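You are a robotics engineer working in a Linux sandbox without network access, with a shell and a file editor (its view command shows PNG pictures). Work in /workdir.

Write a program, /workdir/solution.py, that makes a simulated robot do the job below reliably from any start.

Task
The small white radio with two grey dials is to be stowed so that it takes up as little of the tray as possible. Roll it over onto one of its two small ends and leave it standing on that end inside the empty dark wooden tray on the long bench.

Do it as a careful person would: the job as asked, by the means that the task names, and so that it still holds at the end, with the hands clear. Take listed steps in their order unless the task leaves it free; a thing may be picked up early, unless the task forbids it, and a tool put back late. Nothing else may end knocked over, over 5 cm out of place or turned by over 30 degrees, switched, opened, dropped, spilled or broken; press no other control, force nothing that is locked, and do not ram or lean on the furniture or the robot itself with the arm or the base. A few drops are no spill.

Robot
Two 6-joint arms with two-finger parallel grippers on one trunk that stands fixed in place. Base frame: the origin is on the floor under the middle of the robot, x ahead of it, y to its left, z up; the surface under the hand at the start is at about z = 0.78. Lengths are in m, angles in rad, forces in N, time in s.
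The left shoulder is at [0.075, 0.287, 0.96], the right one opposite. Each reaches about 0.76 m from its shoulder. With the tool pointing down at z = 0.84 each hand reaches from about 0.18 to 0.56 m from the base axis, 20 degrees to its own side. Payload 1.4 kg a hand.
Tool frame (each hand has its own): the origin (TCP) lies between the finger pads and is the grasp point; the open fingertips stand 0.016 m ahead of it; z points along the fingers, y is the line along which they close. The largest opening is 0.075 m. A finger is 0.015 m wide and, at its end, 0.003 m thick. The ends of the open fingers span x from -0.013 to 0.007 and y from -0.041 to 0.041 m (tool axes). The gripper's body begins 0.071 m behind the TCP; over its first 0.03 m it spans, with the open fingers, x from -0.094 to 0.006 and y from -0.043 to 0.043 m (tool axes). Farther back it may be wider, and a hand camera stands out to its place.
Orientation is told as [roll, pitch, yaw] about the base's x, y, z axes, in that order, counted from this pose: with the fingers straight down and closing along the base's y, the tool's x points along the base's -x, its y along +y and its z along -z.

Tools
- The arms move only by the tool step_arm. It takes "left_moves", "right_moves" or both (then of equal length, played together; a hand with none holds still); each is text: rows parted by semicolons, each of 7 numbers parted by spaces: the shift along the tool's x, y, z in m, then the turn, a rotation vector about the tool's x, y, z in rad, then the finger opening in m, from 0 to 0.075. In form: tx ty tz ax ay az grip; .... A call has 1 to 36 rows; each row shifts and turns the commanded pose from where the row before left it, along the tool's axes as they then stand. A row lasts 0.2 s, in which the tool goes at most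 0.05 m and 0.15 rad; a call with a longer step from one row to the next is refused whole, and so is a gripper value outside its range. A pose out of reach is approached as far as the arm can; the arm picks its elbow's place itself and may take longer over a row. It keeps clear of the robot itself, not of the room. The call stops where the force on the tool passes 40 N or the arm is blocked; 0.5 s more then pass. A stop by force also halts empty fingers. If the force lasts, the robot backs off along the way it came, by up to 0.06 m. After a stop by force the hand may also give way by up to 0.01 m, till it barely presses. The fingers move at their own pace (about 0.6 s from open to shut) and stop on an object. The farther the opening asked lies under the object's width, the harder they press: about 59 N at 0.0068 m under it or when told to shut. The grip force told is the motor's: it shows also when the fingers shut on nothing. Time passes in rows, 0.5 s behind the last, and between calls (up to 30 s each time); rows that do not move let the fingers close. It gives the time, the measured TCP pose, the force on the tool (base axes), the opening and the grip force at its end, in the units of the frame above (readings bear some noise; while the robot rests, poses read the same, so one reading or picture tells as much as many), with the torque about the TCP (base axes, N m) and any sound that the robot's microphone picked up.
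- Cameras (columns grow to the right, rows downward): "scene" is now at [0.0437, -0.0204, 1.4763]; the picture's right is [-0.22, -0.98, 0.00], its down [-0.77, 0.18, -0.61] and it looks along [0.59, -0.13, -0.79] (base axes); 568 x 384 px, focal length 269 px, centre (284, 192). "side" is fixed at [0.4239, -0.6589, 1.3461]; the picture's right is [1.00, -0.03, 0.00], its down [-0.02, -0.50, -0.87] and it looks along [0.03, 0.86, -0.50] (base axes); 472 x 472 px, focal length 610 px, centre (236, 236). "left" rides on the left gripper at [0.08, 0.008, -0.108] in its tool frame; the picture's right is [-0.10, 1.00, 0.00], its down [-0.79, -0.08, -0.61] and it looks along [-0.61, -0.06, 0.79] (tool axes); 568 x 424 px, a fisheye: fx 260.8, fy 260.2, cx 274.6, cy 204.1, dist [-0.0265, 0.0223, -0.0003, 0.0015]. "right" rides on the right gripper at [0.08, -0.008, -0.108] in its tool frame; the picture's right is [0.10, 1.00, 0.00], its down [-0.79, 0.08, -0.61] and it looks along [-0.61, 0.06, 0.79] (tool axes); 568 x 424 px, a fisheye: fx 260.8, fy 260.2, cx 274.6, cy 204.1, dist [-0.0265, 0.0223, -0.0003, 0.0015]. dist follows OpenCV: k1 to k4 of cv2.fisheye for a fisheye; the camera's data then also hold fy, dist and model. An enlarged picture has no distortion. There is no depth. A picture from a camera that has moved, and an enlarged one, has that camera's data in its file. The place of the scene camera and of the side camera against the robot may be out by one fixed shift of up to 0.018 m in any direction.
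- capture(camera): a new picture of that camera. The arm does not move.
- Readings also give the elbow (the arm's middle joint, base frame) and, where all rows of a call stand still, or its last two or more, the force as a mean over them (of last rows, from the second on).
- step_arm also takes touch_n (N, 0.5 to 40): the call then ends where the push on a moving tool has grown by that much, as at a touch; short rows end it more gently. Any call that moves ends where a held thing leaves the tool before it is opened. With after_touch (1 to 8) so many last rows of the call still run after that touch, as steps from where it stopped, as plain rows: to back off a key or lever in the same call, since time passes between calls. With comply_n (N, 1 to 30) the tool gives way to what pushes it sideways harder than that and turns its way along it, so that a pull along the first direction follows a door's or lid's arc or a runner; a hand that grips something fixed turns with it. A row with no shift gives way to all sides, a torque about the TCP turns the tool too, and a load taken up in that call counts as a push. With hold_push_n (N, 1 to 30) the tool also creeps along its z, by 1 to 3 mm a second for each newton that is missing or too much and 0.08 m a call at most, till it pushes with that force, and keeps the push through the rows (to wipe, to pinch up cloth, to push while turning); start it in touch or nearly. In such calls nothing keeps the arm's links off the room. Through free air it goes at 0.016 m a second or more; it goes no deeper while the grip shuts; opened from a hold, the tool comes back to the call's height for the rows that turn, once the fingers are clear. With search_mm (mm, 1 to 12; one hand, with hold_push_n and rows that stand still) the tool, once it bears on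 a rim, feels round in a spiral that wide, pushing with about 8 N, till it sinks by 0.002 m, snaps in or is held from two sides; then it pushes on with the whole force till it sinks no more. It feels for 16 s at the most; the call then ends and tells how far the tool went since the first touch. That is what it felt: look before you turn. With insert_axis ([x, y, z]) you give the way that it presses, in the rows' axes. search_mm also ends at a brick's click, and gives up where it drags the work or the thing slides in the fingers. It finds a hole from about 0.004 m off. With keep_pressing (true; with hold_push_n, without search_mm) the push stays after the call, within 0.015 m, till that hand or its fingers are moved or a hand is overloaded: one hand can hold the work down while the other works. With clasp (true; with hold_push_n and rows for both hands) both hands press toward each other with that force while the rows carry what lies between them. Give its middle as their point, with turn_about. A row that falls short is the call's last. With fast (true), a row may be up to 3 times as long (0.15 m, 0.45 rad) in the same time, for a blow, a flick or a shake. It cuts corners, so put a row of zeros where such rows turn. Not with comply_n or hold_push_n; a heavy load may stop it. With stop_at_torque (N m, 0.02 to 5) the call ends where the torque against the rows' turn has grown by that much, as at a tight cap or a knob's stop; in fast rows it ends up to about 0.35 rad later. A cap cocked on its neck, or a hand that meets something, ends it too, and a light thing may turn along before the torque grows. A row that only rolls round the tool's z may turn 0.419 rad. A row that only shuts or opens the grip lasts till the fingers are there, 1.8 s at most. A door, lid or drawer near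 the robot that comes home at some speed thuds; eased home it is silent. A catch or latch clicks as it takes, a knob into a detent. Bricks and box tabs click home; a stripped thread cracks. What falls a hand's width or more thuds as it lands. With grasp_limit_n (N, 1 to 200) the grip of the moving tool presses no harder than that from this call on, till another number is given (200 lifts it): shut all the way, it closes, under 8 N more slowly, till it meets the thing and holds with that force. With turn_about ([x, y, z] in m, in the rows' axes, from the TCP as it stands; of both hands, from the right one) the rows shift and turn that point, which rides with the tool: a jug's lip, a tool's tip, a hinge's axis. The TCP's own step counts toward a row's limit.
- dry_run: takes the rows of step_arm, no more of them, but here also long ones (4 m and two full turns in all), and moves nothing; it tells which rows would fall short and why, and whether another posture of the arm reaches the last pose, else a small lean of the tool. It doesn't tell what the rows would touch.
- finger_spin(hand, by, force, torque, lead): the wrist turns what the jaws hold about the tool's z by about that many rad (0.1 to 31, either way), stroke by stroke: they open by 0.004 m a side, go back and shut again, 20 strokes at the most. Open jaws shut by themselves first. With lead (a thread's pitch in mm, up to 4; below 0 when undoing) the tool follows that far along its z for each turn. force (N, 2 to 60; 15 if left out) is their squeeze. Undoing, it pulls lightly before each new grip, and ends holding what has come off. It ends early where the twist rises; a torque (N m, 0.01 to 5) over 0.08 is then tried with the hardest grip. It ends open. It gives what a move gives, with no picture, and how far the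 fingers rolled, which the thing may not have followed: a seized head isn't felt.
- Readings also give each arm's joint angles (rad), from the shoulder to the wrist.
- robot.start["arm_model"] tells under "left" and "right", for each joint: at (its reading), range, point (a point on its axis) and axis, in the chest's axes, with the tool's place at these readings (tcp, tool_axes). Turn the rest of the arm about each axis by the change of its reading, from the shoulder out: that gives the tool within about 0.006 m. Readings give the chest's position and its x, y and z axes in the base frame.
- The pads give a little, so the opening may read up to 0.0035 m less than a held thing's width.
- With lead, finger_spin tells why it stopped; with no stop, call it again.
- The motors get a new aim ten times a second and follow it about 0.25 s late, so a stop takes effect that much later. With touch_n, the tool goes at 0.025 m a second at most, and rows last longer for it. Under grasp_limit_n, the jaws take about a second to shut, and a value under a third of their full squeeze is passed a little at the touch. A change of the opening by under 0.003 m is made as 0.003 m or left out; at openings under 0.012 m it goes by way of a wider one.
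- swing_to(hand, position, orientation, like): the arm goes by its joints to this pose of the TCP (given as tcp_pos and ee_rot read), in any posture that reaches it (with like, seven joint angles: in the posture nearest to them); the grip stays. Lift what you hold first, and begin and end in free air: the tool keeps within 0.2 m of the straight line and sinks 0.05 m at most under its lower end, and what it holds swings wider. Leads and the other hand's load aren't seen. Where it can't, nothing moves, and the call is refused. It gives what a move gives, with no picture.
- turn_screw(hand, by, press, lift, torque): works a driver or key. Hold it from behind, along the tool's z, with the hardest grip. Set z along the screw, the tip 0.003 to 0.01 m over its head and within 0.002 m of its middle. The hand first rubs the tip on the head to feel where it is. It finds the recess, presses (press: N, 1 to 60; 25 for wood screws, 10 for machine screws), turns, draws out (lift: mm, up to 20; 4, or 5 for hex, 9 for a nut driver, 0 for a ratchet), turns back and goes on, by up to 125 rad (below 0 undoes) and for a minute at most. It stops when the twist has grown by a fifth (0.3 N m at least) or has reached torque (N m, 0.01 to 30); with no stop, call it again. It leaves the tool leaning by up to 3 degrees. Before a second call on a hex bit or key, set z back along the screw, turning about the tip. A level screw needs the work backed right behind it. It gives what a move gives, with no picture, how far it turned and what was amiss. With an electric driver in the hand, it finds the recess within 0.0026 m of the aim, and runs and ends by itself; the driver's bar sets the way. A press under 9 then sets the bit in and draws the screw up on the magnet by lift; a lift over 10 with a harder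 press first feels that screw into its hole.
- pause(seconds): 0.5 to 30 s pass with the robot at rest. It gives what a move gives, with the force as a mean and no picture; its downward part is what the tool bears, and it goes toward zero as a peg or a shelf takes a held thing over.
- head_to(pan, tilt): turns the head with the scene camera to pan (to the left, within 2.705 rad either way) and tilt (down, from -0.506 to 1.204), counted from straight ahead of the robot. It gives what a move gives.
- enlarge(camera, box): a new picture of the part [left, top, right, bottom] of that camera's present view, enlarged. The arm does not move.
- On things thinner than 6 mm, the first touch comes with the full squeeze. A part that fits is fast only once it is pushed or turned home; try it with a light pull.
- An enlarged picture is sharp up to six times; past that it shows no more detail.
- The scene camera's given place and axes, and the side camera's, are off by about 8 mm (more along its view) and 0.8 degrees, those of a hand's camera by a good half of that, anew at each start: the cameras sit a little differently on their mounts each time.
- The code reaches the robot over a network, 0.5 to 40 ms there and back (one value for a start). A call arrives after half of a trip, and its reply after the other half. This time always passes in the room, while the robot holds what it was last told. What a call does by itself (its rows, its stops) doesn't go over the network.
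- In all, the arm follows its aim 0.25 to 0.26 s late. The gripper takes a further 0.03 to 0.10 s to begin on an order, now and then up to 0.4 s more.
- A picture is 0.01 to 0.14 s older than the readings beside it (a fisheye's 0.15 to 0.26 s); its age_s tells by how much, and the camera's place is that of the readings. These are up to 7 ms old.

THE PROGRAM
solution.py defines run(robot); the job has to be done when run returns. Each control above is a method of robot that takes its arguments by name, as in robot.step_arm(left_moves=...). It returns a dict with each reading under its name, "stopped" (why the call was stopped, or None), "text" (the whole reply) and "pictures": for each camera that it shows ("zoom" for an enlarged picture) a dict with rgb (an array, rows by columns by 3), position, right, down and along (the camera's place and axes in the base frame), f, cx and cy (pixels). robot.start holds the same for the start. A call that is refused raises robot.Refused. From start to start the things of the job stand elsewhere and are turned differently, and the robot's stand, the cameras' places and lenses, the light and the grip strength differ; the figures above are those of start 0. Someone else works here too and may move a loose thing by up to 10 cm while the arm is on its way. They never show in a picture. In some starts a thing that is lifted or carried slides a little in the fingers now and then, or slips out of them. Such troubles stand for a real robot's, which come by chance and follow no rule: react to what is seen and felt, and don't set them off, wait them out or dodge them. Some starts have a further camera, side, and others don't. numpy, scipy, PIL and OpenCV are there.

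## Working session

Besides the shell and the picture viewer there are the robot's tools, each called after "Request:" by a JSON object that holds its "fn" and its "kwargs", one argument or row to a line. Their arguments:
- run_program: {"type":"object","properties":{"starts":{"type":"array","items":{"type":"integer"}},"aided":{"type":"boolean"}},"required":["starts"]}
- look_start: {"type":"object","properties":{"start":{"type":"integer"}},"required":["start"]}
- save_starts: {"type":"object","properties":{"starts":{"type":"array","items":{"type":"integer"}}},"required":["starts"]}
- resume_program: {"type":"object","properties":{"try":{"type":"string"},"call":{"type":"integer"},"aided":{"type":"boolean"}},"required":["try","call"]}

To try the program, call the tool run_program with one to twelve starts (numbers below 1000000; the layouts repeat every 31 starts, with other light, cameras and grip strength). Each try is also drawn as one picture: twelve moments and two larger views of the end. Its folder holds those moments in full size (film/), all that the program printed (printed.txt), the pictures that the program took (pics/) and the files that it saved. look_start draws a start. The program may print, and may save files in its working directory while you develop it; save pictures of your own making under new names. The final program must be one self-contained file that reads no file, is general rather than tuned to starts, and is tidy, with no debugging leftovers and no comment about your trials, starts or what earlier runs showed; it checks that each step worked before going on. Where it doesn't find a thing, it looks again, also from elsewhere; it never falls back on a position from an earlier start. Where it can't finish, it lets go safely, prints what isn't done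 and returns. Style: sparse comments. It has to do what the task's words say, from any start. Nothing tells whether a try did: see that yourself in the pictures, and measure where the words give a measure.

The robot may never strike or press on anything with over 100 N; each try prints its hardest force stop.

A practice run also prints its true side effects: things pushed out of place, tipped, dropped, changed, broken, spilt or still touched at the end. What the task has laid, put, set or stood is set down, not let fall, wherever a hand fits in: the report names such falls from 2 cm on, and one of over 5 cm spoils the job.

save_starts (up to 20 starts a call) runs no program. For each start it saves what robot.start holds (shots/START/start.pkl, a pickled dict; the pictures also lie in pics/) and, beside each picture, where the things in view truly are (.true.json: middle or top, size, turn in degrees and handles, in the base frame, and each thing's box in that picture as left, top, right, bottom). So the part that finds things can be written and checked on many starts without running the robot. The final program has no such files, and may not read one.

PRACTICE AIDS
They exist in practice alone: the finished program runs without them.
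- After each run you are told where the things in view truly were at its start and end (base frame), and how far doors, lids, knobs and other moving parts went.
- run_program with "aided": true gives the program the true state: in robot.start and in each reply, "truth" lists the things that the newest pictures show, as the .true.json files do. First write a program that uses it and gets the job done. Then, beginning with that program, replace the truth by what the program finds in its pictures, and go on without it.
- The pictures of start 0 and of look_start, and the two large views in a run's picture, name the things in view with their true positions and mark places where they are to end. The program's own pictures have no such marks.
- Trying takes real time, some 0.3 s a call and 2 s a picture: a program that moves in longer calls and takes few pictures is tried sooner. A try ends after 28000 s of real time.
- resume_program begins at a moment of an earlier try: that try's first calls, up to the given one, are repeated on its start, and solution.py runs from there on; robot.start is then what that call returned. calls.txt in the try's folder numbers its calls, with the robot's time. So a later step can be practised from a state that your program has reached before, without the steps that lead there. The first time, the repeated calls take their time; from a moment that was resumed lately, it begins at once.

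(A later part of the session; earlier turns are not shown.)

```bash
cd /workdir; mkdir -p dev; python3 - <<'E'
from PIL import Image
import os
for name,cam,cols,rng in (('a','scene',3,range(0,12)),('b','scene',3,range(12,24)),('c','scene',3,range(24,31)),('d','side',4,range(0,12))):
    ims=[Image.open(f'shots/{i}/pics/000_{cam}.png') for i in rng]
    w,h=ims[0].size
    rows=(len(ims)+cols-1)//cols
    M=Image.new('RGB',(w*cols,h*rows))
    for k,im in enumerate(ims): M.paste(im,((k%cols)*w,(k//cols)*h))
    M.save(f'dev/mont_{name}.png'); print(M.size, set(i.size for i in ims))
E
```

```text
(1704, 1536) {(568, 384)}
(1704, 1536) {(568, 384)}
(1704, 1152) {(568, 384)}
(1888, 1416) {(472, 472)}
```

View /workdir/dev/mont_a.png

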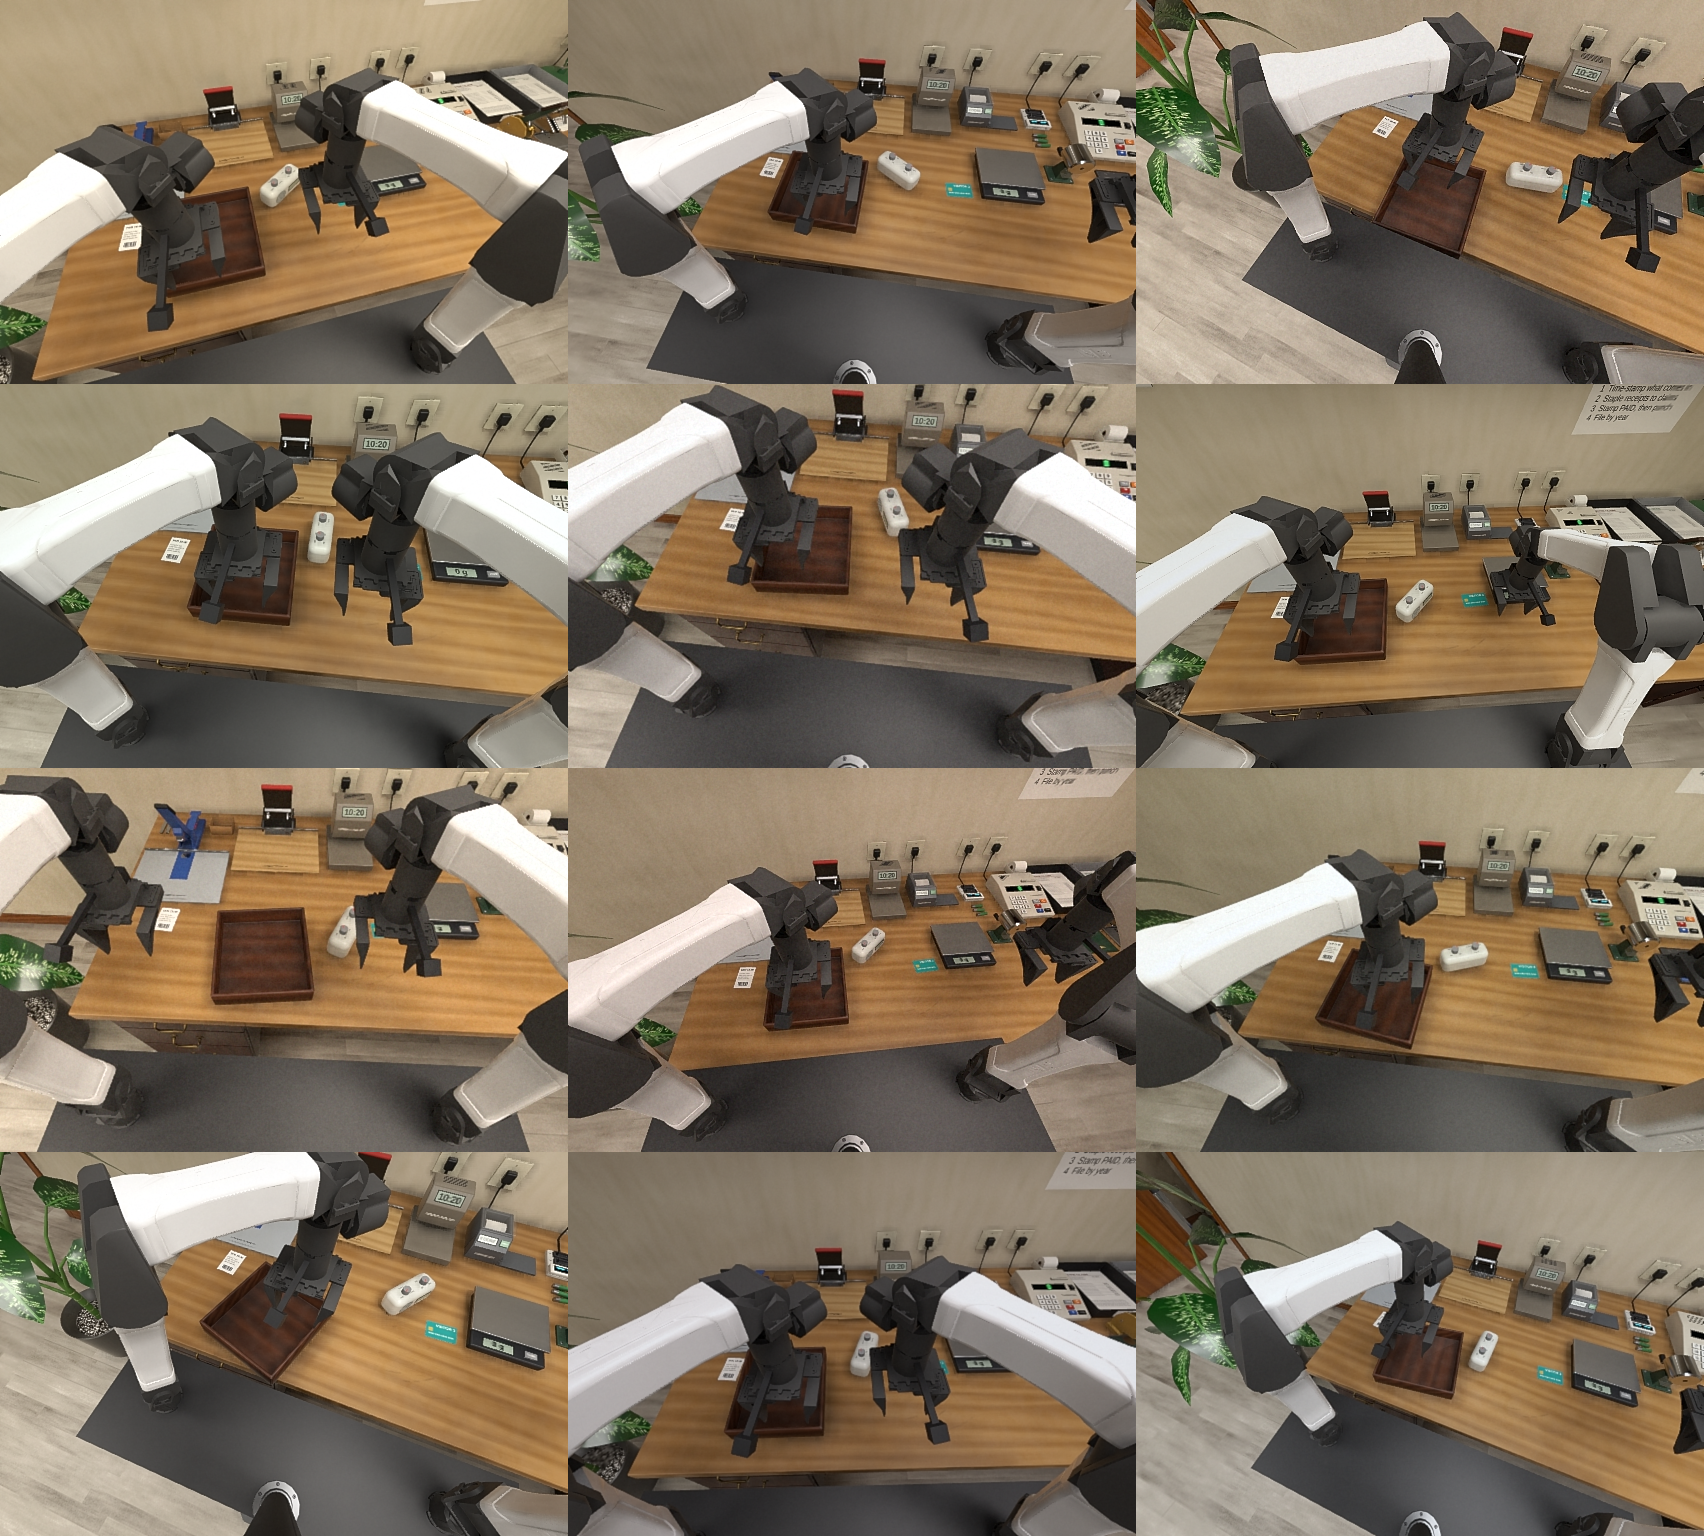

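View /workdir/dev/mont_d.png

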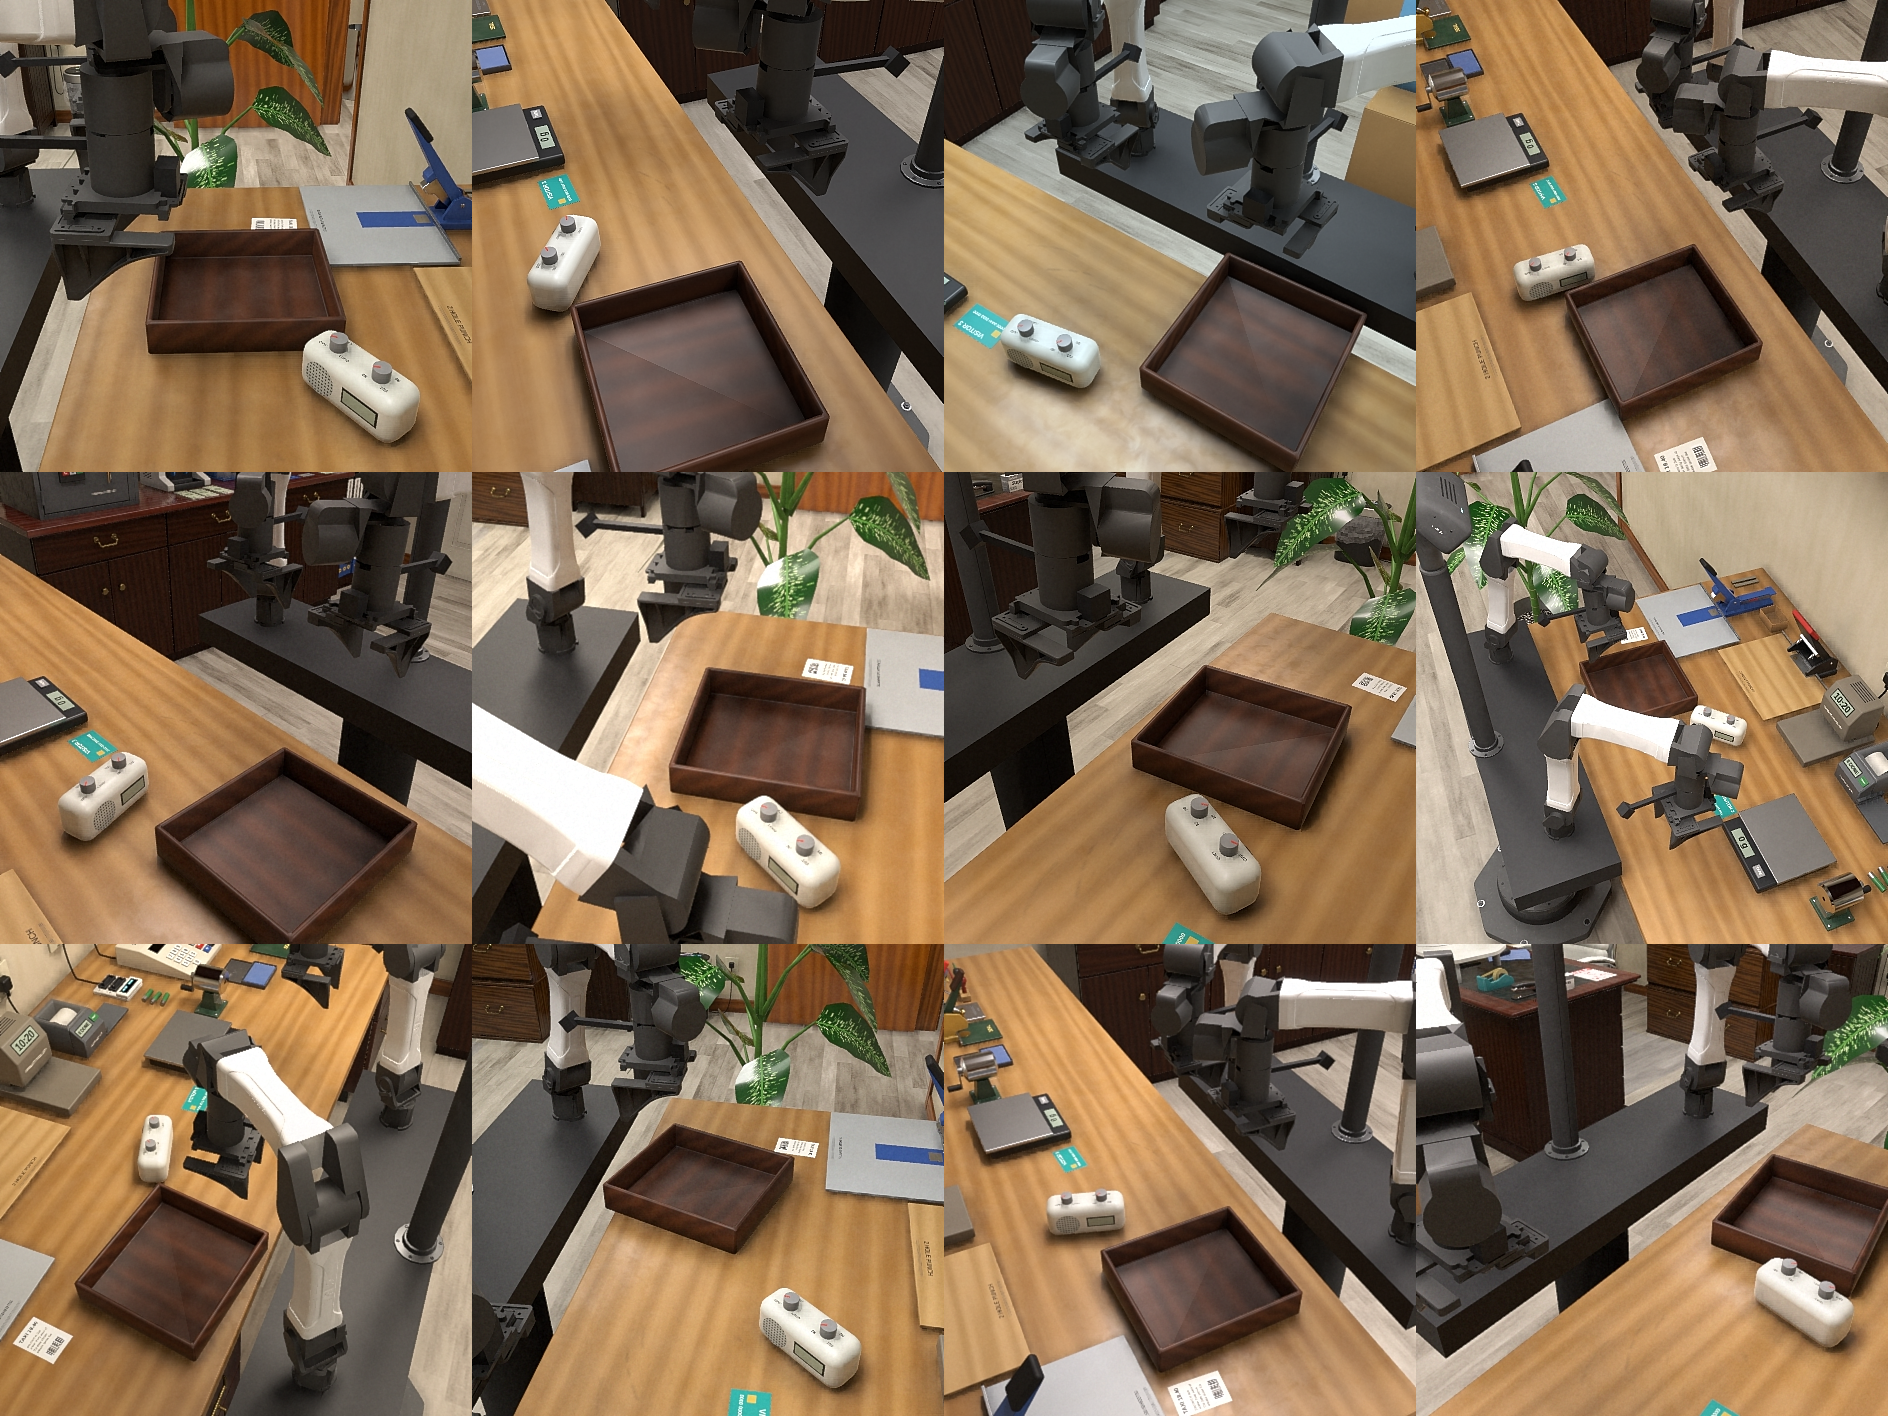

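```bash
cd /workdir; cat > dev/kin0.py <<'E'
import pickle, numpy as np
from scipy.spatial.transform import Rotation as Rot
np.set_printoptions(precision=4,suppress=True,linewidth=200)
def fk(m,q):
    R=np.eye(3);t=np.zeros(3);out=[]
    for a,p,q0,qq in zip(m['axis'],m['point'],m['at'],q):
        a=np.array(a);p=np.array(p)
        out.append((R@p+t,R@a))
        if np.linalg.norm(a)<.5: continue
        Rj=Rot.from_rotvec(a/np.linalg.norm(a)*(qq-q0)).as_matrix()
        t=R@(p-Rj@p)+t;R=R@Rj
    return R@np.array(m['tcp'])+t,R@np.array(m['tool_axes']).T,out
for i in (0,1,5,7):
    s=pickle.load(open(f'shots/{i}/start.pkl','rb'))
    for side in ('left','right'):
        m=s['arm_model'][side]
        p,R,o=fk(m,[0,0,0,np.pi/2,np.pi/2,np.pi/2,0])
        print(i,side,p,R.T.ravel())
        if i==0:
            for a,b in o: print('    ',a,b)
    print({c:(round(p['f'],1),p['cx'],p['cy'],p['position']) for c,p in s['pictures'].items()})
for i in range(31):
    s=pickle.load(open(f'shots/{i}/start.pkl','rb'))
    p=s['pictures']; print(i,p['scene']['f'],p['scene']['position'],p['right']['f'],p['right']['cx'],p['right']['cy'],p['right']['dist'],p['side']['f'])
E
python3 dev/kin0.py
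```

```text
0 left [0.281  0.3    0.0837] [-1.     -0.     -0.0001 -0.0001  1.     -0.0001  0.0001 -0.0001 -1.    ]
     [ 0.06    0.3    -0.0409] [ 0.  0. -1.]
     [0.08 0.3  0.  ] [-0.0001  1.      0.    ]
     [0.08 0.3  0.  ] [0. 0. 0.]
     [0.08  0.3   0.264] [-0.0001  1.     -0.    ]
     [0.3249 0.3    0.324 ] [-0.0001  1.     -0.    ]
     [0.3644 0.3    0.25  ] [1.     0.0001 0.    ]
     [0.325  0.3    0.2147] [-0.0001  0.0001  1.    ]
0 right [ 0.281  -0.3     0.0837] [-1.      0.      0.0001  0.      1.      0.     -0.0001  0.     -1.    ]
     [ 0.06   -0.3    -0.0409] [0. 0. 1.]
     [ 0.08 -0.3   0.  ] [-0.  1.  0.]
     [ 0.08 -0.3   0.  ] [0. 0. 0.]
     [ 0.08  -0.3    0.264] [-0.  1. -0.]
     [ 0.325  -0.2999  0.324 ] [-0.  1.  0.]
     [ 0.3645 -0.3     0.25  ] [-1.     -0.      0.0001]
     [ 0.325  -0.3     0.2147] [-0.0001  0.     -1.    ]
{'scene': (269.4, 284.0, 192.0, array([ 0.0437, -0.0204,  1.4763])), 'right': (260.8, 274.6, 204.1, array([ 0.2061, -0.1799,  1.1343])), 'left': (260.8, 274.6, 204.1, array([0.1707, 0.1148, 1.135 ])), 'side': (610.5, 236.0, 236.0, array([ 0.4239, -0.6589,  1.3461]))}
1 left [0.281  0.3    0.0837] [-1.     -0.0001  0.0001 -0.0001  1.     -0.0001 -0.0002 -0.0001 -1.    ]
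1 right [ 0.281  -0.3001  0.0837] [-1.      0.     -0.0001 -0.      1.     -0.      0.     -0.0001 -1.    ]
{'scene': (243.1, 284.0, 192.0, array([0.0374, 0.0114, 1.468 ])), 'right': (260.8, 274.6, 204.1, array([ 0.1857, -0.4627,  1.1341])), 'left': (260.8, 274.6, 204.1, array([0.1731, 0.1091, 1.1341])), 'side': (607.8, 236.0, 236.0, array([0.5885, 0.5972, 1.4683]))}
5 left [0.281  0.3001 0.0838] [-1.      0.0001 -0.0002  0.0001  1.      0.      0.0002  0.     -1.    ]
5 right [ 0.2811 -0.3     0.0837] [-1.      0.     -0.0002  0.      1.     -0.      0.0002 -0.     -1.    ]
{'scene': (232.4, 284.0, 192.0, array([ 0.0491, -0.0063,  1.4803])), 'right': (260.8, 274.6, 204.1, array([ 0.3149, -0.3079,  0.9933])), 'left': (260.8, 274.6, 204.1, array([0.2101, 0.1734, 1.134 ])), 'side': (648.4, 236.0, 236.0, array([ 0.5174, -0.562 ,  1.4954]))}
7 left [0.281  0.3    0.0837] [-1.0001 -0.0001  0.0001 -0.0001  1.      0.0001 -0.0002  0.     -1.    ]
7 right [ 0.281  -0.3     0.0837] [-1.     -0.     -0.      0.      1.     -0.      0.0001 -0.     -1.    ]
{'scene': (220.3, 284.0, 192.0, array([ 0.0426, -0.0089,  1.4729])), 'right': (260.8, 274.6, 204.1, array([ 0.166 , -0.4892,  1.1328])), 'left': (260.8, 274.6, 204.1, array([0.1774, 0.0918, 1.1369])), 'side': (648.4, 236.0, 236.0, array([-0.0283, -1.0914,  2.161 ]))}
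0 269.4 [ 0.0437 -0.0204  1.4763] 260.8 274.6 204.1 [-0.0265  0.0223 -0.0003  0.0015] 610.5
1 243.1 [0.0374 0.0114 1.468 ] 260.8 274.6 204.1 [-0.0265  0.0223 -0.0003  0.0015] 607.8
2 247.7 [0.0232 0.0303 1.4604] 260.8 274.6 204.1 [-0.0265  0.0223 -0.0003  0.0015] 559.3
3 292.3 [0.0375 0.0092 1.4678] 260.8 274.6 204.1 [-0.0265  0.0223 -0.0003  0.0015] 648.4
4 278.4 [0.0324 0.0085 1.463 ] 260.8 274.6 204.1 [-0.0265  0.0223 -0.0003  0.0015] 571.4
5 232.4 [ 0.0491 -0.0063  1.4803] 260.8 274.6 204.1 [-0.0265  0.0223 -0.0003  0.0015] 648.4
6 286.3 [0.0361 0.0036 1.4661] 260.8 274.6 204.1 [-0.0265  0.0223 -0.0003  0.0015] 549.7
7 220.3 [ 0.0426 -0.0089  1.4729] 260.8 274.6 204.1 [-0.0265  0.0223 -0.0003  0.0015] 648.4
8 245.0 [0.0427 0.0095 1.4731] 260.8 274.6 204.1 [-0.0265  0.0223 -0.0003  0.0015] 648.4
9 271.6 [0.0213 0.0249 1.4576] 260.8 274.6 204.1 [-0.0265  0.0223 -0.0003  0.0015] 648.4
10 246.9 [ 0.0479 -0.0027  1.4785] 260.8 274.6 204.1 [-0.0265  0.0223 -0.0003  0.0015] 648.4
11 212.0 [0.0344 0.0312 1.47  ] 260.8 274.6 204.1 [-0.0265  0.0223 -0.0003  0.0015] 581.2
12 225.7 [0.0234 0.0113 1.4564] 260.8 274.6 204.1 [-0.0265  0.0223 -0.0003  0.0015] 556.5
13 284.9 [0.0217 0.0369 1.4616] 260.8 274.6 204.1 [-0.0265  0.0223 -0.0003  0.0015] 648.4
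14 229.3 [0.0336 0.0076 1.464 ] 260.8 274.6 204.1 [-0.0265  0.0223 -0.0003  0.0015] 517.4
15 271.5 [0.0373 0.0308 1.4727] 260.8 274.6 204.1 [-0.0265  0.0223 -0.0003  0.0015] 578.4
16 290.0 [0.0228 0.0046 1.4554] 260.8 274.6 204.1 [-0.0265  0.0223 -0.0003  0.0015] 648.4
17 264.6 [0.0225 0.0138 1.4561] 260.8 274.6 204.1 [-0.0265  0.0223 -0.0003  0.0015] 518.9
18 292.1 [0.0392 0.0155 1.4703] 260.8 274.6 204.1 [-0.0265  0.0223 -0.0003  0.0015] 648.4
19 235.8 [ 0.0282 -0.013   1.4602] 260.8 274.6 204.1 [-0.0265  0.0223 -0.0003  0.0015] 541.5
20 214.5 [0.0488 0.0203 1.4825] 260.8 274.6 204.1 [-0.0265  0.0223 -0.0003  0.0015] 518.5
21 282.5 [0.0257 0.0006 1.4574] 260.8 274.6 204.1 [-0.0265  0.0223 -0.0003  0.0015] 544.8
22 293.6 [0.0331 0.0042 1.4634] 260.8 274.6 204.1 [-0.0265  0.0223 -0.0003  0.0015] 492.4
23 244.5 [0.0178 0.018  1.4536] 260.8 274.6 204.1 [-0.0265  0.0223 -0.0003  0.0015] 648.4
24 272.1 [0.0439 0.0234 1.4773] 260.8 274.6 204.1 [-0.0265  0.0223 -0.0003  0.0015] 538.8
25 270.0 [0.0302 0.0154 1.4621] 260.8 274.6 204.1 [-0.0265  0.0223 -0.0003  0.0015] 648.4
26 257.4 [0.0354 0.0218 1.468 ] 260.8 274.6 204.1 [-0.0265  0.0223 -0.0003  0.0015] 534.9
27 261.6 [0.0283 0.0215 1.4618] 260.8 274.6 204.1 [-0.0265  0.0223 -0.0003  0.0015] 527.5
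28 235.4 [ 0.0417 -0.0169  1.4733] 260.8 274.6 204.1 [-0.0265  0.0223 -0.0003  0.0015] 648.4
29 278.6 [0.0247 0.015  1.4579] 260.8 274.6 204.1 [-0.0265  0.0223 -0.0003  0.0015] 648.4
30 236.2 [0.0313 0.0175 1.4635] 260.8 274.6 204.1 [-0.0265  0.0223 -0.0003  0.0015] 648.4
```

```bash
cd /workdir; cat > solution.py <<'E'
import numpy as np, pickle
def show(tag, r):
    print('==', tag); print(r['text']); print([k for k in r if k!='pictures'], list(r.get('pictures',{})))
def run(robot):
    s = robot.start
    r = robot.swing_to(hand='left', position=[0.2,0.5,1.05], orientation=[0,0,0.8]); show('swingL', r)
    r = robot.swing_to(hand='right', position=[0.2,-0.5,1.05], orientation=[0,0,-0.8]); show('swingR', r)
    r = robot.head_to(pan=0.0, tilt=0.95); show('head', r)
    r = robot.capture(camera='scene'); show('cap', r)
    p = r['pictures']['scene']
    d = np.array([0.58,-0.125,0.815])-p['position']
    u = p['cx']+p['f']*(d@p['right'])/(d@p['along']); v = p['cy']+p['f']*(d@p['down'])/(d@p['along'])
    r = robot.enlarge(camera='scene', box=[int(u-45),int(v-35),int(u+45),int(v+35)]); show('zoom', r)
    print({k:(v if k!='rgb' else v.shape) for k,v in r['pictures']['zoom'].items()})
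    r = robot.enlarge(camera='side', box=[295,320,430,455]); show('zoom', r)
    print({k:(v if k!='rgb' else v.shape) for k,v in r['pictures']['zoom'].items()})
    r = robot.swing_to(hand='right', position=[0.42,-0.1,0.95], orientation=[0,0,0]); show('swingR', r)
    r = robot.capture(camera='side')
    r = robot.enlarge(camera='right', box=[150,100,400,340]); show('zoom', r)
    print({k:(v if k!='rgb' else v.shape) for k,v in r['pictures']['zoom'].items()})
    for k in range(3):
        r = robot.step_arm(right_moves='0 0 0 0 0 0 0.075'); show('still', r)
    r = robot.step_arm(right_moves='0 0 0.02 0 0 0 0.075;0 0 0.02 0 0 0 0.075'); show('down', r)
    r = robot.step_arm(right_moves='0 0 -0.02 0 0 0 0.075;0 0 -0.02 0 0 0 0.075'); show('up', r)
    r = robot.dry_run(right_moves='0 0 0 0 -0.8 0 0.075;0 0 0 0 1.6 0 0.075;-0.5 0 0 0 0 0 0.075'); show('dry', r)
E
```

```text
(no output)
```

Request:
{"fn": "run_program", "kwargs": {
  "starts": [0],
  "aided": true
}}

```text
start 0: the program crashed; ended at 0 s after 1 calls; force stops 0; side effects: none; picture: runs/003_start0/film.png
truly, at the start (base frame, m): battery radio middle [0.58, -0.125, 0.815], turned -53.0 degrees; wooden desk tray middle [0.45, 0.1, 0.807], turned 90.0 degrees; battery radio volume dial middle [0.558, -0.1, 0.858], turned to -0.0 degrees (shut 0.0, open 240.0); battery radio tuning dial middle [0.598, -0.153, 0.858], turned to -0.0 degrees (shut 0.0, open 270.0); visitor badge middle [0.51, -0.33, 0.78], turned -87.0 degrees; taxi receipt middle [0.52, 0.33, 0.781], its own corners [[0.48, 0.362, 0.78], [0.475, 0.306, 0.78], [0.56, 0.298, 0.78], [0.565, 0.355, 0.78]], 100% lying open
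truly, at the end (base frame, m): battery radio middle [0.58, -0.125, 0.815], turned -53.0 degrees; wooden desk tray middle [0.45, 0.1, 0.807], turned 90.0 degrees; battery radio volume dial middle [0.558, -0.1, 0.858], turned to -0.0 degrees (shut 0.0, open 240.0); battery radio tuning dial middle [0.598, -0.153, 0.858], turned to -0.0 degrees (shut 0.0, open 270.0); visitor badge middle [0.51, -0.33, 0.78], turned -87.0 degrees; taxi receipt middle [0.52, 0.33, 0.781], its own corners [[0.48, 0.362, 0.78], [0.475, 0.306, 0.78], [0.56, 0.298, 0.78], [0.565, 0.355, 0.78]], 100% lying open
truly, parts that move: battery radio volume dial turns from 0 (shut) to 240 (open) degrees: -0 at the start, -0 to -0 on the way, -0 at the end; battery radio tuning dial turns from 0 (shut) to 270 (open) degrees: -0 at the start, -0 to -0 on the way, -0 at the end
Traceback (most recent call last):
  File "solution.py", line 6, in run
    r = robot.swing_to(hand='left', position=[0.2,0.5,1.05], orientation=[0,0,0.8]); show('swingL', r)
Refused: it found no way there; nothing moved
```

```bash
cd /workdir; sed -i 's/0.5,1.05\]/0.5,1.0]/g; s/\[0.2,0.5/[0.25,0.5/; s/\[0.2,-0.5/[0.25,-0.5/' solution.py; grep swing_to solution.py
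```

```text
    r = robot.swing_to(hand='left', position=[0.25,0.5,1.0], orientation=[0,0,0.8]); show('swingL', r)
    r = robot.swing_to(hand='right', position=[0.25,-0.5,1.0], orientation=[0,0,-0.8]); show('swingR', r)
    r = robot.swing_to(hand='right', position=[0.42,-0.1,0.95], orientation=[0,0,0]); show('swingR', r)
```

Request:
{"fn": "run_program", "kwargs": {
  "starts": [0],
  "aided": true
}}

```text
start 0: the program ran to its end; ended at 10 s after 15 calls; force stops 0; side effects: none; picture: runs/004_start0/film.png
truly, at the start (base frame, m): battery radio middle [0.58, -0.125, 0.815], turned -53.0 degrees; wooden desk tray middle [0.45, 0.1, 0.807], turned 90.0 degrees; battery radio volume dial middle [0.558, -0.1, 0.858], turned to -0.0 degrees (shut 0.0, open 240.0); battery radio tuning dial middle [0.598, -0.153, 0.858], turned to -0.0 degrees (shut 0.0, open 270.0); visitor badge middle [0.51, -0.33, 0.78], turned -87.0 degrees; taxi receipt middle [0.52, 0.33, 0.781], its own corners [[0.48, 0.362, 0.78], [0.475, 0.306, 0.78], [0.56, 0.298, 0.78], [0.565, 0.355, 0.78]], 100% lying open
truly, at the end (base frame, m): battery radio middle [0.58, -0.125, 0.815], turned -53.0 degrees; wooden desk tray middle [0.45, 0.1, 0.807], turned 90.0 degrees; battery radio volume dial middle [0.558, -0.1, 0.858], turned to -0.0 degrees (shut 0.0, open 240.0); battery radio tuning dial middle [0.598, -0.153, 0.858], turned to -0.0 degrees (shut 0.0, open 270.0); visitor badge middle [0.51, -0.33, 0.78], turned -87.0 degrees; plant leaf middle [0.2, 0.831, 0.917], turned to -0.1 degrees (shut -40.0, open 40.0); taxi receipt middle [0.52, 0.33, 0.781], its own corners [[0.48, 0.362, 0.78], [0.475, 0.306, 0.78], [0.56, 0.298, 0.78], [0.565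, 0.355, 0.78]], 100% lying open; postal scale middle [0.58, -0.49, 0.799], turned -90.0 degrees
truly, parts that move: battery radio volume dial turns from 0 (shut) to 240 (open) degrees: -0 at the start, -0 to -0 on the way, -0 at the end; battery radio tuning dial turns from 0 (shut) to 270 (open) degrees: -0 at the start, -0 to -0 on the way, -0 at the end; postal scale tare key slides from 0 (shut) to 2 (open) mm: -0 at the start, -0 to -0 on the way, -0 at the end; plant leaf turns from -40 (shut) to 40 (open) degrees: -0.1 at the start, -0.1 to -0.1 on the way, -0.1 at the end

left_elbow: [0.1059, 0.3478, 1.22]
right_tcp_pos: [0.4198, -0.0971, 0.9108]
right_ee_rot: [0.002, 0.005, 0.004]
right_contact_force: [2.9, 1.7, 1.9]
right_ft_torque: [0.02, 0.05, 0.0]
right_gripper_width: 0.0749
right_grip_force: 0.1
right_joint angles: [0.464, 0.754, 0.0, 1.063, 1.328, 1.567, 0.461]
right_elbow: [0.2389, -0.21, 1.152]
right joints allow a turn about the tool's z of: [1.571, -2.618]
chest position: [0.0002, 0.0001, 0.96]
chest axes: [[1.0, 0.0, 0.0], [0.0, 1.0, 0.0], [0.0, 0.0, 1.0]]
head pan, tilt: [-0.002, 0.949]
['stopped', 'text', 'time_s', 'left_tcp_pos', 'left_ee_rot', 'left_contact_force', 'left_ft_torque', 'left_gripper_width', 'left_grip_force', 'left_joint angles', 'left_elbow', 'right_tcp_pos', 'right_ee_rot', 'right_contact_force', 'right_ft_torque', 'right_gripper_width', 'right_grip_force', 'right_joint angles', 'right_elbow', "right joints allow a turn about the tool's z of", 'chest position', 'chest axes', 'head pan, tilt', 'truth'] []
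== up
time_s: 10.2
left_tcp_pos: [0.2497, 0.5007, 1.0007]
left_ee_rot: [0.007, -0.007, 0.803]
left_contact_force: [-2.8, -2.3, -1.8]
left_ft_torque: [0.09, 0.01, -0.01]
left_gripper_width: 0.0749
left_grip_force: 0.1
left_joint angles: [-0.808, 0.18, 0.0, 1.546, 1.408, 1.578, -0.005]
left_elbow: [0.1059, 0.3478, 1.22]
right_tcp_pos: [0.4187, -0.0989, 0.9499]
right_ee_rot: [0.003, 0.002, 0.002]
right_contact_force: [-7.7, -4.6, -3.8]
right_ft_torque: [0.08, -0.03, 0.02]
right_gripper_width: 0.0749
right_grip_force: 0.2
right_joint angles: [0.463, 0.752, 0.0, 0.909, 1.478, 1.567, 0.461]
right_elbow: [0.2389, -0.2112, 1.1531]
right joints allow a turn about the tool's z of: [1.571, -2.618]
chest position: [0.0002, 0.0001, 0.96]
chest axes: [[1.0, 0.0, 0.0], [0.0, 1.0, 0.0], [0.0, 0.0, 1.0]]
head pan, tilt: [-0.002, 0.949]
['stopped', 'text', 'time_s', 'left_tcp_pos', 'left_ee_rot', 'left_contact_force', 'left_ft_torque', 'left_gripper_width', 'left_grip_force', 'left_joint angles', 'left_elbow', 'right_tcp_pos', 'right_ee_rot', 'right_contact_force', 'right_ft_torque', 'right_gripper_width', 'right_grip_force', 'right_joint angles', 'right_elbow', "right joints allow a turn about the tool's z of", 'chest position', 'chest axes', 'head pan, tilt', 'truth'] []
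== dry
right hand would fall short: row 2, 3 (row 2: joint 4 at its end (1 is at the shoulder); short by 0.002 m and 0.75 rad; no clear posture reaches the last pose from here)
['stopped', 'text', 'right hand would fall short', 'truth'] []
```

```bash
cd /workdir; ls runs/004_start0 runs/004_start0/*/; cat runs/004_start0/calls.txt; grep -E "^==|right_tcp|right_ee|right_contact|^\{|time_s:|^[a-z ]*picture|age" runs/004_start0/printed.txt | cut -c1-420
```

```text
runs/004_start0:
calls.txt
film
film.png
pics
printed.txt
solution.py

runs/004_start0/film/:
00_0s.png
01_0s.png
02_4s.png
03_4s.png
04_4s.png
05_4s.png
06_10s.png
07_10s.png
08_10s.png
09_10s.png
10_10s.png
11_10s.png

runs/004_start0/pics/:
000_left.json
000_left.png
000_right.json
000_right.png
000_scene.json
000_scene.png
000_side.json
000_side.png
004_scene.json
004_scene.png
005_zoom.json
005_zoom.png
006_zoom.json
006_zoom.png
008_side.json
008_side.png
009_zoom.json
009_zoom.png
1 1.7 s swing_to
2 3.3 s swing_to
3 4.4 s head_to
4 4.5 s capture
5 4.5 s enlarge
6 4.5 s enlarge
7 6.1 s swing_to
8 6.1 s capture
9 6.1 s enlarge
10 6.9 s step_arm
11 7.6 s step_arm
12 8.4 s step_arm
13 9.3 s step_arm
14 10.2 s step_arm
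15 10.3 s dry_run
== swingL
time_s: 1.7
right_tcp_pos: [0.2853, -0.1707, 1.0263]
right_ee_rot: [0.011, 0.0, 0.003]
right_contact_force: [-0.1, 0.9, 0.2]
['stopped', 'text', 'time_s', 'left_tcp_pos', 'left_ee_rot', 'left_contact_force', 'left_ft_torque', 'left_gripper_width', 'left_grip_force', 'left_joint angles', 'left_elbow', 'right_tcp_pos', 'right_ee_rot', 'right_contact_force', 'right_ft_torque', 'right_gripper_width', 'right_grip_force', 'right_joint angles', 'right_elbow', 'chest position', 'chest axes', 'head pan, tilt', 'truth'] []
== swingR
time_s: 3.3
right_tcp_pos: [0.25, -0.5007, 1.0024]
right_ee_rot: [-0.005, -0.009, -0.798]
right_contact_force: [-1.7, 2.8, -0.8]
['stopped', 'text', 'time_s', 'left_tcp_pos', 'left_ee_rot', 'left_contact_force', 'left_ft_torque', 'left_gripper_width', 'left_grip_force', 'left_joint angles', 'left_elbow', 'right_tcp_pos', 'right_ee_rot', 'right_contact_force', 'right_ft_torque', 'right_gripper_width', 'right_grip_force', 'right_joint angles', 'right_elbow', 'chest position', 'chest axes', 'head pan, tilt', 'truth'] []
== head
time_s: 4.4
right_tcp_pos: [0.2502, -0.5017, 1.0024]
right_ee_rot: [-0.007, -0.012, -0.799]
right_contact_force: [1.9, -1.2, 2.9]
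['stopped', 'text', 'time_s', 'left_tcp_pos', 'left_ee_rot', 'left_contact_force', 'left_ft_torque', 'left_gripper_width', 'left_grip_force', 'left_joint angles', 'left_elbow', 'right_tcp_pos', 'right_ee_rot', 'right_contact_force', 'right_ft_torque', 'right_gripper_width', 'right_grip_force', 'right_joint angles', 'right_elbow', 'chest position', 'chest axes', 'head pan, tilt', 'truth'] []
== cap
== zoom
{'position': array([ 4.3300e-02, -1.0000e-04,  1.4733e+00]), 'right': array([-0.0017, -1.    ,  0.    ]), 'down': array([-0.8128,  0.0013, -0.5825]), 'along': array([ 0.5825, -0.001 , -0.8128]), 'f': 1477.8, 'cx': 70.1, 'cy': 285.3, 'age_s': 0.03, 'rgb': (384, 568, 3)}
== zoom
{'position': array([ 0.4239, -0.6589,  1.3461]), 'right': array([ 0.9994, -0.0342,  0.    ]), 'down': array([-0.0172, -0.5013, -0.8651]), 'along': array([ 0.0296,  0.8646, -0.5016]), 'f': 2134.6, 'cx': -206.3, 'cy': -293.7, 'age_s': 0.099, 'rgb': (472, 472, 3)}
== swingR
time_s: 6.1
right_tcp_pos: [0.4195, -0.0988, 0.9531]
right_ee_rot: [0.005, -0.006, 0.004]
right_contact_force: [-10.8, -5.3, -4.1]
['stopped', 'text', 'time_s', 'left_tcp_pos', 'left_ee_rot', 'left_contact_force', 'left_ft_torque', 'left_gripper_width', 'left_grip_force', 'left_joint angles', 'left_elbow', 'right_tcp_pos', 'right_ee_rot', 'right_contact_force', 'right_ft_torque', 'right_gripper_width', 'right_grip_force', 'right_joint angles', 'right_elbow', 'chest position', 'chest axes', 'head pan, tilt', 'truth'] []
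== zoom
{'position': array([ 0.3398, -0.1078,  1.0604]), 'right': array([-0.1016,  0.9948,  0.0056]), 'down': array([0.7832, 0.0765, 0.617 ]), 'along': array([ 0.6133,  0.0671, -0.787 ]), 'f': 484.6, 'cx': 282.8, 'cy': 241.8, 'age_s': 0.18, 'rgb': (568, 568, 3)}
== still
time_s: 6.9
right_tcp_pos: [0.4194, -0.0984, 0.9533]
right_ee_rot: [0.007, -0.005, 0.005]
right_contact_force: [-6.2, -3.5, -2.9]
['stopped', 'text', 'time_s', 'left_tcp_pos', 'left_ee_rot', 'left_contact_force', 'left_mean force', 'left_ft_torque', 'left_gripper_width', 'left_grip_force', 'left_joint angles', 'left_elbow', 'right_tcp_pos', 'right_ee_rot', 'right_contact_force', 'right_mean force', 'right_ft_torque', 'right_gripper_width', 'right_grip_force', 'right_joint angles', 'right_elbow', "right joints allow a turn about the tool's z of"
== still
time_s: 7.6
right_tcp_pos: [0.4194, -0.0984, 0.9533]
right_ee_rot: [0.007, -0.005, 0.005]
right_contact_force: [-6.0, -2.3, -2.9]
['stopped', 'text', 'time_s', 'left_tcp_pos', 'left_ee_rot', 'left_contact_force', 'left_mean force', 'left_ft_torque', 'left_gripper_width', 'left_grip_force', 'left_joint angles', 'left_elbow', 'right_tcp_pos', 'right_ee_rot', 'right_contact_force', 'right_mean force', 'right_ft_torque', 'right_gripper_width', 'right_grip_force', 'right_joint angles', 'right_elbow', "right joints allow a turn about the tool's z of"
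== still
time_s: 8.4
right_tcp_pos: [0.4195, -0.0984, 0.9533]
right_ee_rot: [0.007, -0.005, 0.005]
right_contact_force: [-5.8, -2.5, -2.6]
['stopped', 'text', 'time_s', 'left_tcp_pos', 'left_ee_rot', 'left_contact_force', 'left_mean force', 'left_ft_torque', 'left_gripper_width', 'left_grip_force', 'left_joint angles', 'left_elbow', 'right_tcp_pos', 'right_ee_rot', 'right_contact_force', 'right_mean force', 'right_ft_torque', 'right_gripper_width', 'right_grip_force', 'right_joint angles', 'right_elbow', "right joints allow a turn about the tool's z of"
== down
time_s: 9.3
right_tcp_pos: [0.4198, -0.0971, 0.9108]
right_ee_rot: [0.002, 0.005, 0.004]
right_contact_force: [2.9, 1.7, 1.9]
['stopped', 'text', 'time_s', 'left_tcp_pos', 'left_ee_rot', 'left_contact_force', 'left_ft_torque', 'left_gripper_width', 'left_grip_force', 'left_joint angles', 'left_elbow', 'right_tcp_pos', 'right_ee_rot', 'right_contact_force', 'right_ft_torque', 'right_gripper_width', 'right_grip_force', 'right_joint angles', 'right_elbow', "right joints allow a turn about the tool's z of", 'chest position', 'chest axes', 'head
== up
time_s: 10.2
right_tcp_pos: [0.4187, -0.0989, 0.9499]
right_ee_rot: [0.003, 0.002, 0.002]
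right_contact_force: [-7.7, -4.6, -3.8]
['stopped', 'text', 'time_s', 'left_tcp_pos', 'left_ee_rot', 'left_contact_force', 'left_ft_torque', 'left_gripper_width', 'left_grip_force', 'left_joint angles', 'left_elbow', 'right_tcp_pos', 'right_ee_rot', 'right_contact_force', 'right_ft_torque', 'right_gripper_width', 'right_grip_force', 'right_joint angles', 'right_elbow', "right joints allow a turn about the tool's z of", 'chest position', 'chest axes', 'head
== dry
```

```bash
cd /workdir; cat > dev/mont.py <<'E'
import sys
from PIL import Image
def mont(files,out,cols=3,scale=1.0):
    ims=[Image.open(f).convert('RGB') if isinstance(f,str) else Image.fromarray(f) for f in files]
    if scale!=1: ims=[i.resize((int(i.width*scale),int(i.height*scale)),Image.LANCZOS) for i in ims]
    w=max(i.width for i in ims);h=max(i.height for i in ims)
    cols=min(cols,len(ims));rows=(len(ims)+cols-1)//cols
    M=Image.new('RGB',(w*cols,h*rows))
    for k,im in enumerate(ims): M.paste(im,((k%cols)*w,(k//cols)*h))
    M.save(out)
if __name__=='__main__':
    mont(sys.argv[4:],sys.argv[1],int(sys.argv[2]),float(sys.argv[3]))
E
p=runs/004_start0/pics; python3 dev/mont.py dev/m.png 3 1 $p/004_scene.png $p/005_zoom.png $p/006_zoom.png $p/008_side.png $p/009_zoom.png shots/0/pics/000_right.png
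```

```text
(no output)
```

View /workdir/dev/m.png

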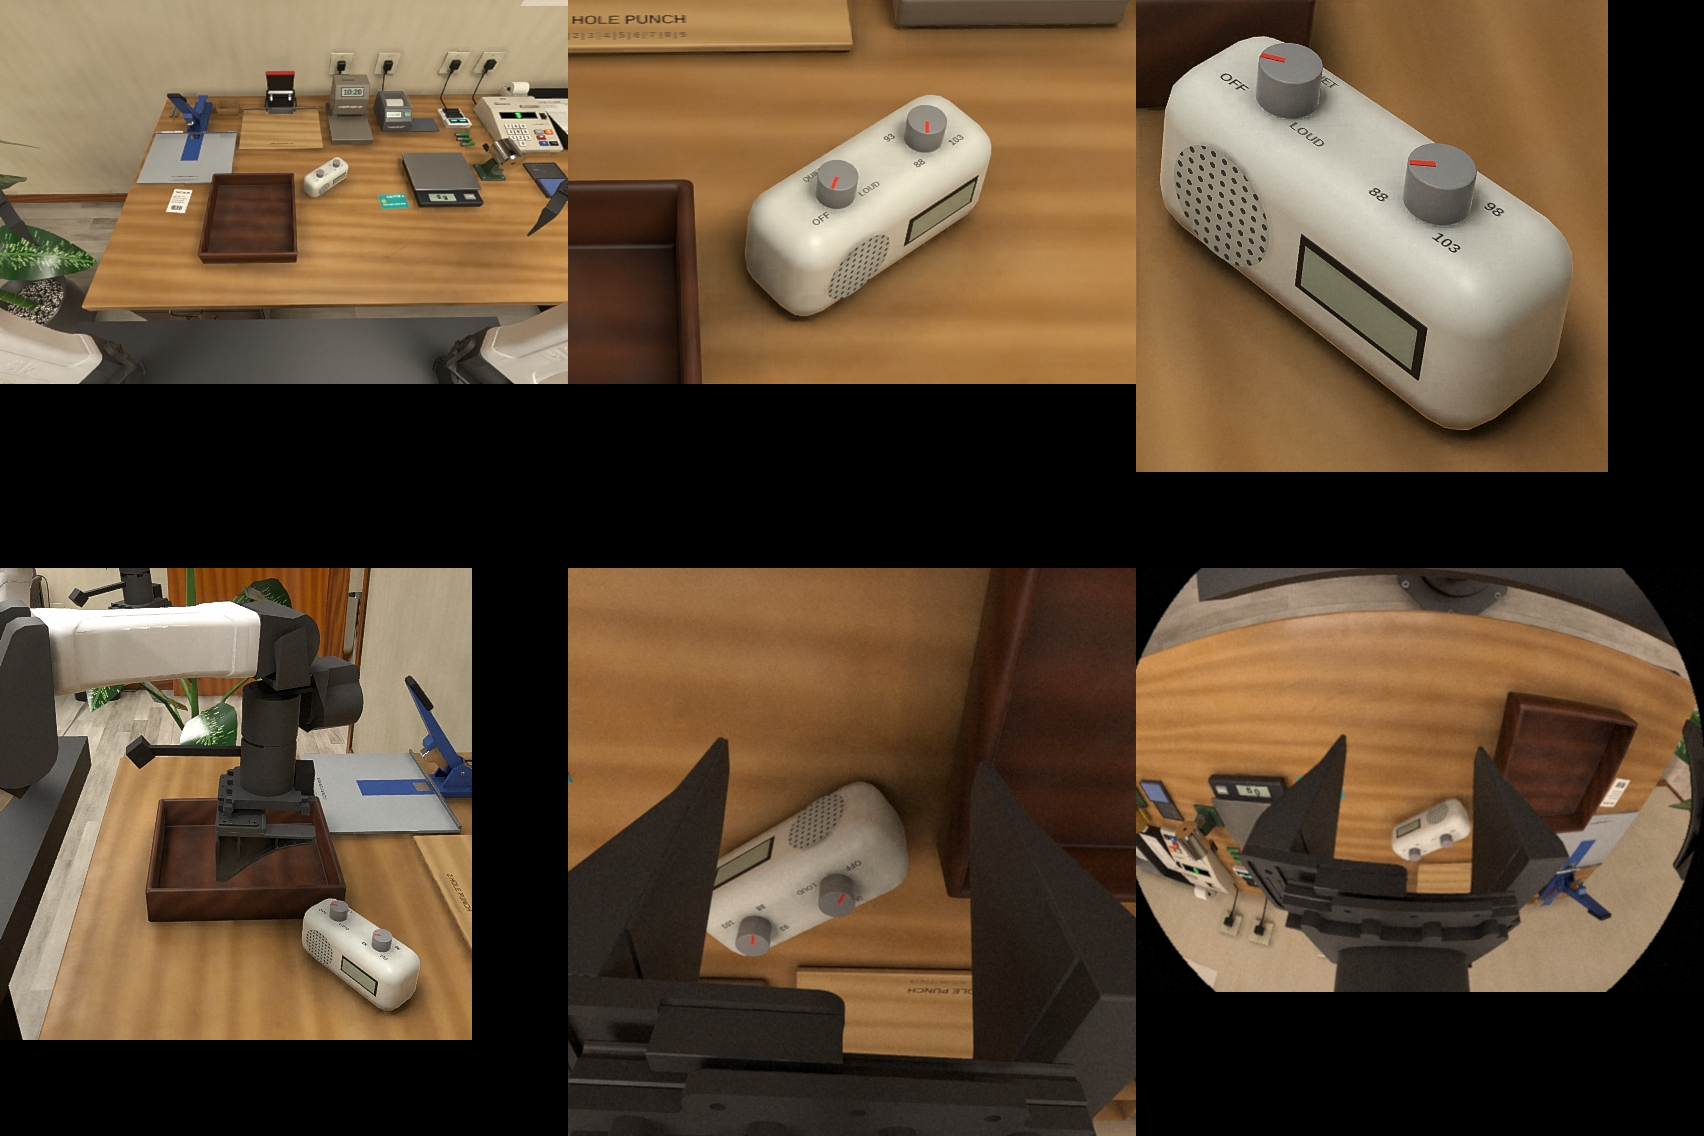

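```bash
cd /workdir; cat > solution.py <<'E'
import numpy as np, pickle
def box(p, c, h):
    d = np.array(c)-p['position']
    u = p['cx']+p['f']*(d@p['right'])/(d@p['along']); v = p['cy']+p['f']*(d@p['down'])/(d@p['along'])
    return [int(u-h),int(v-h),int(u+h),int(v+h)]
def run(robot):
    s = robot.start
    out=[]
    r = robot.swing_to(hand='left', position=[0.25,0.5,1.0], orientation=[0,0,0.8])
    for yaw in (0,1.57):
        r = robot.swing_to(hand='right', position=[0.42,-0.1,0.95], orientation=[0,0,yaw])
        z = robot.enlarge(camera='side', box=box(s['pictures']['side'],[0.42,-0.1,1.01],135))
        out.append((r,z['pictures']['zoom']))
    r = robot.step_arm(right_moves='0 0 0 0 0 0 0.06'); print(r['text'])
    r = robot.step_arm(right_moves='0 0 0 0 0 0 0.0'); 
    z = robot.capture(camera='right')
    r = robot.swing_to(hand='right', position=[0.38,-0.2,0.85], orientation=[0,0,0])
    r = robot.step_arm(right_moves=';'.join(['0 0 0.005 0 0 0 0.0']*20), touch_n=5); print(r['text'])
    r = robot.step_arm(right_moves=';'.join(['0 0 0 0 0 0 0.0']*3)); print(r['text'])
    r = robot.step_arm(right_moves=';'.join(['0 0 -0.01 0 0 0 0.0']*5)); print(r['text'])
    pickle.dump(out,open('grip.pkl','wb'))
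E
```

```text
(no output)
```

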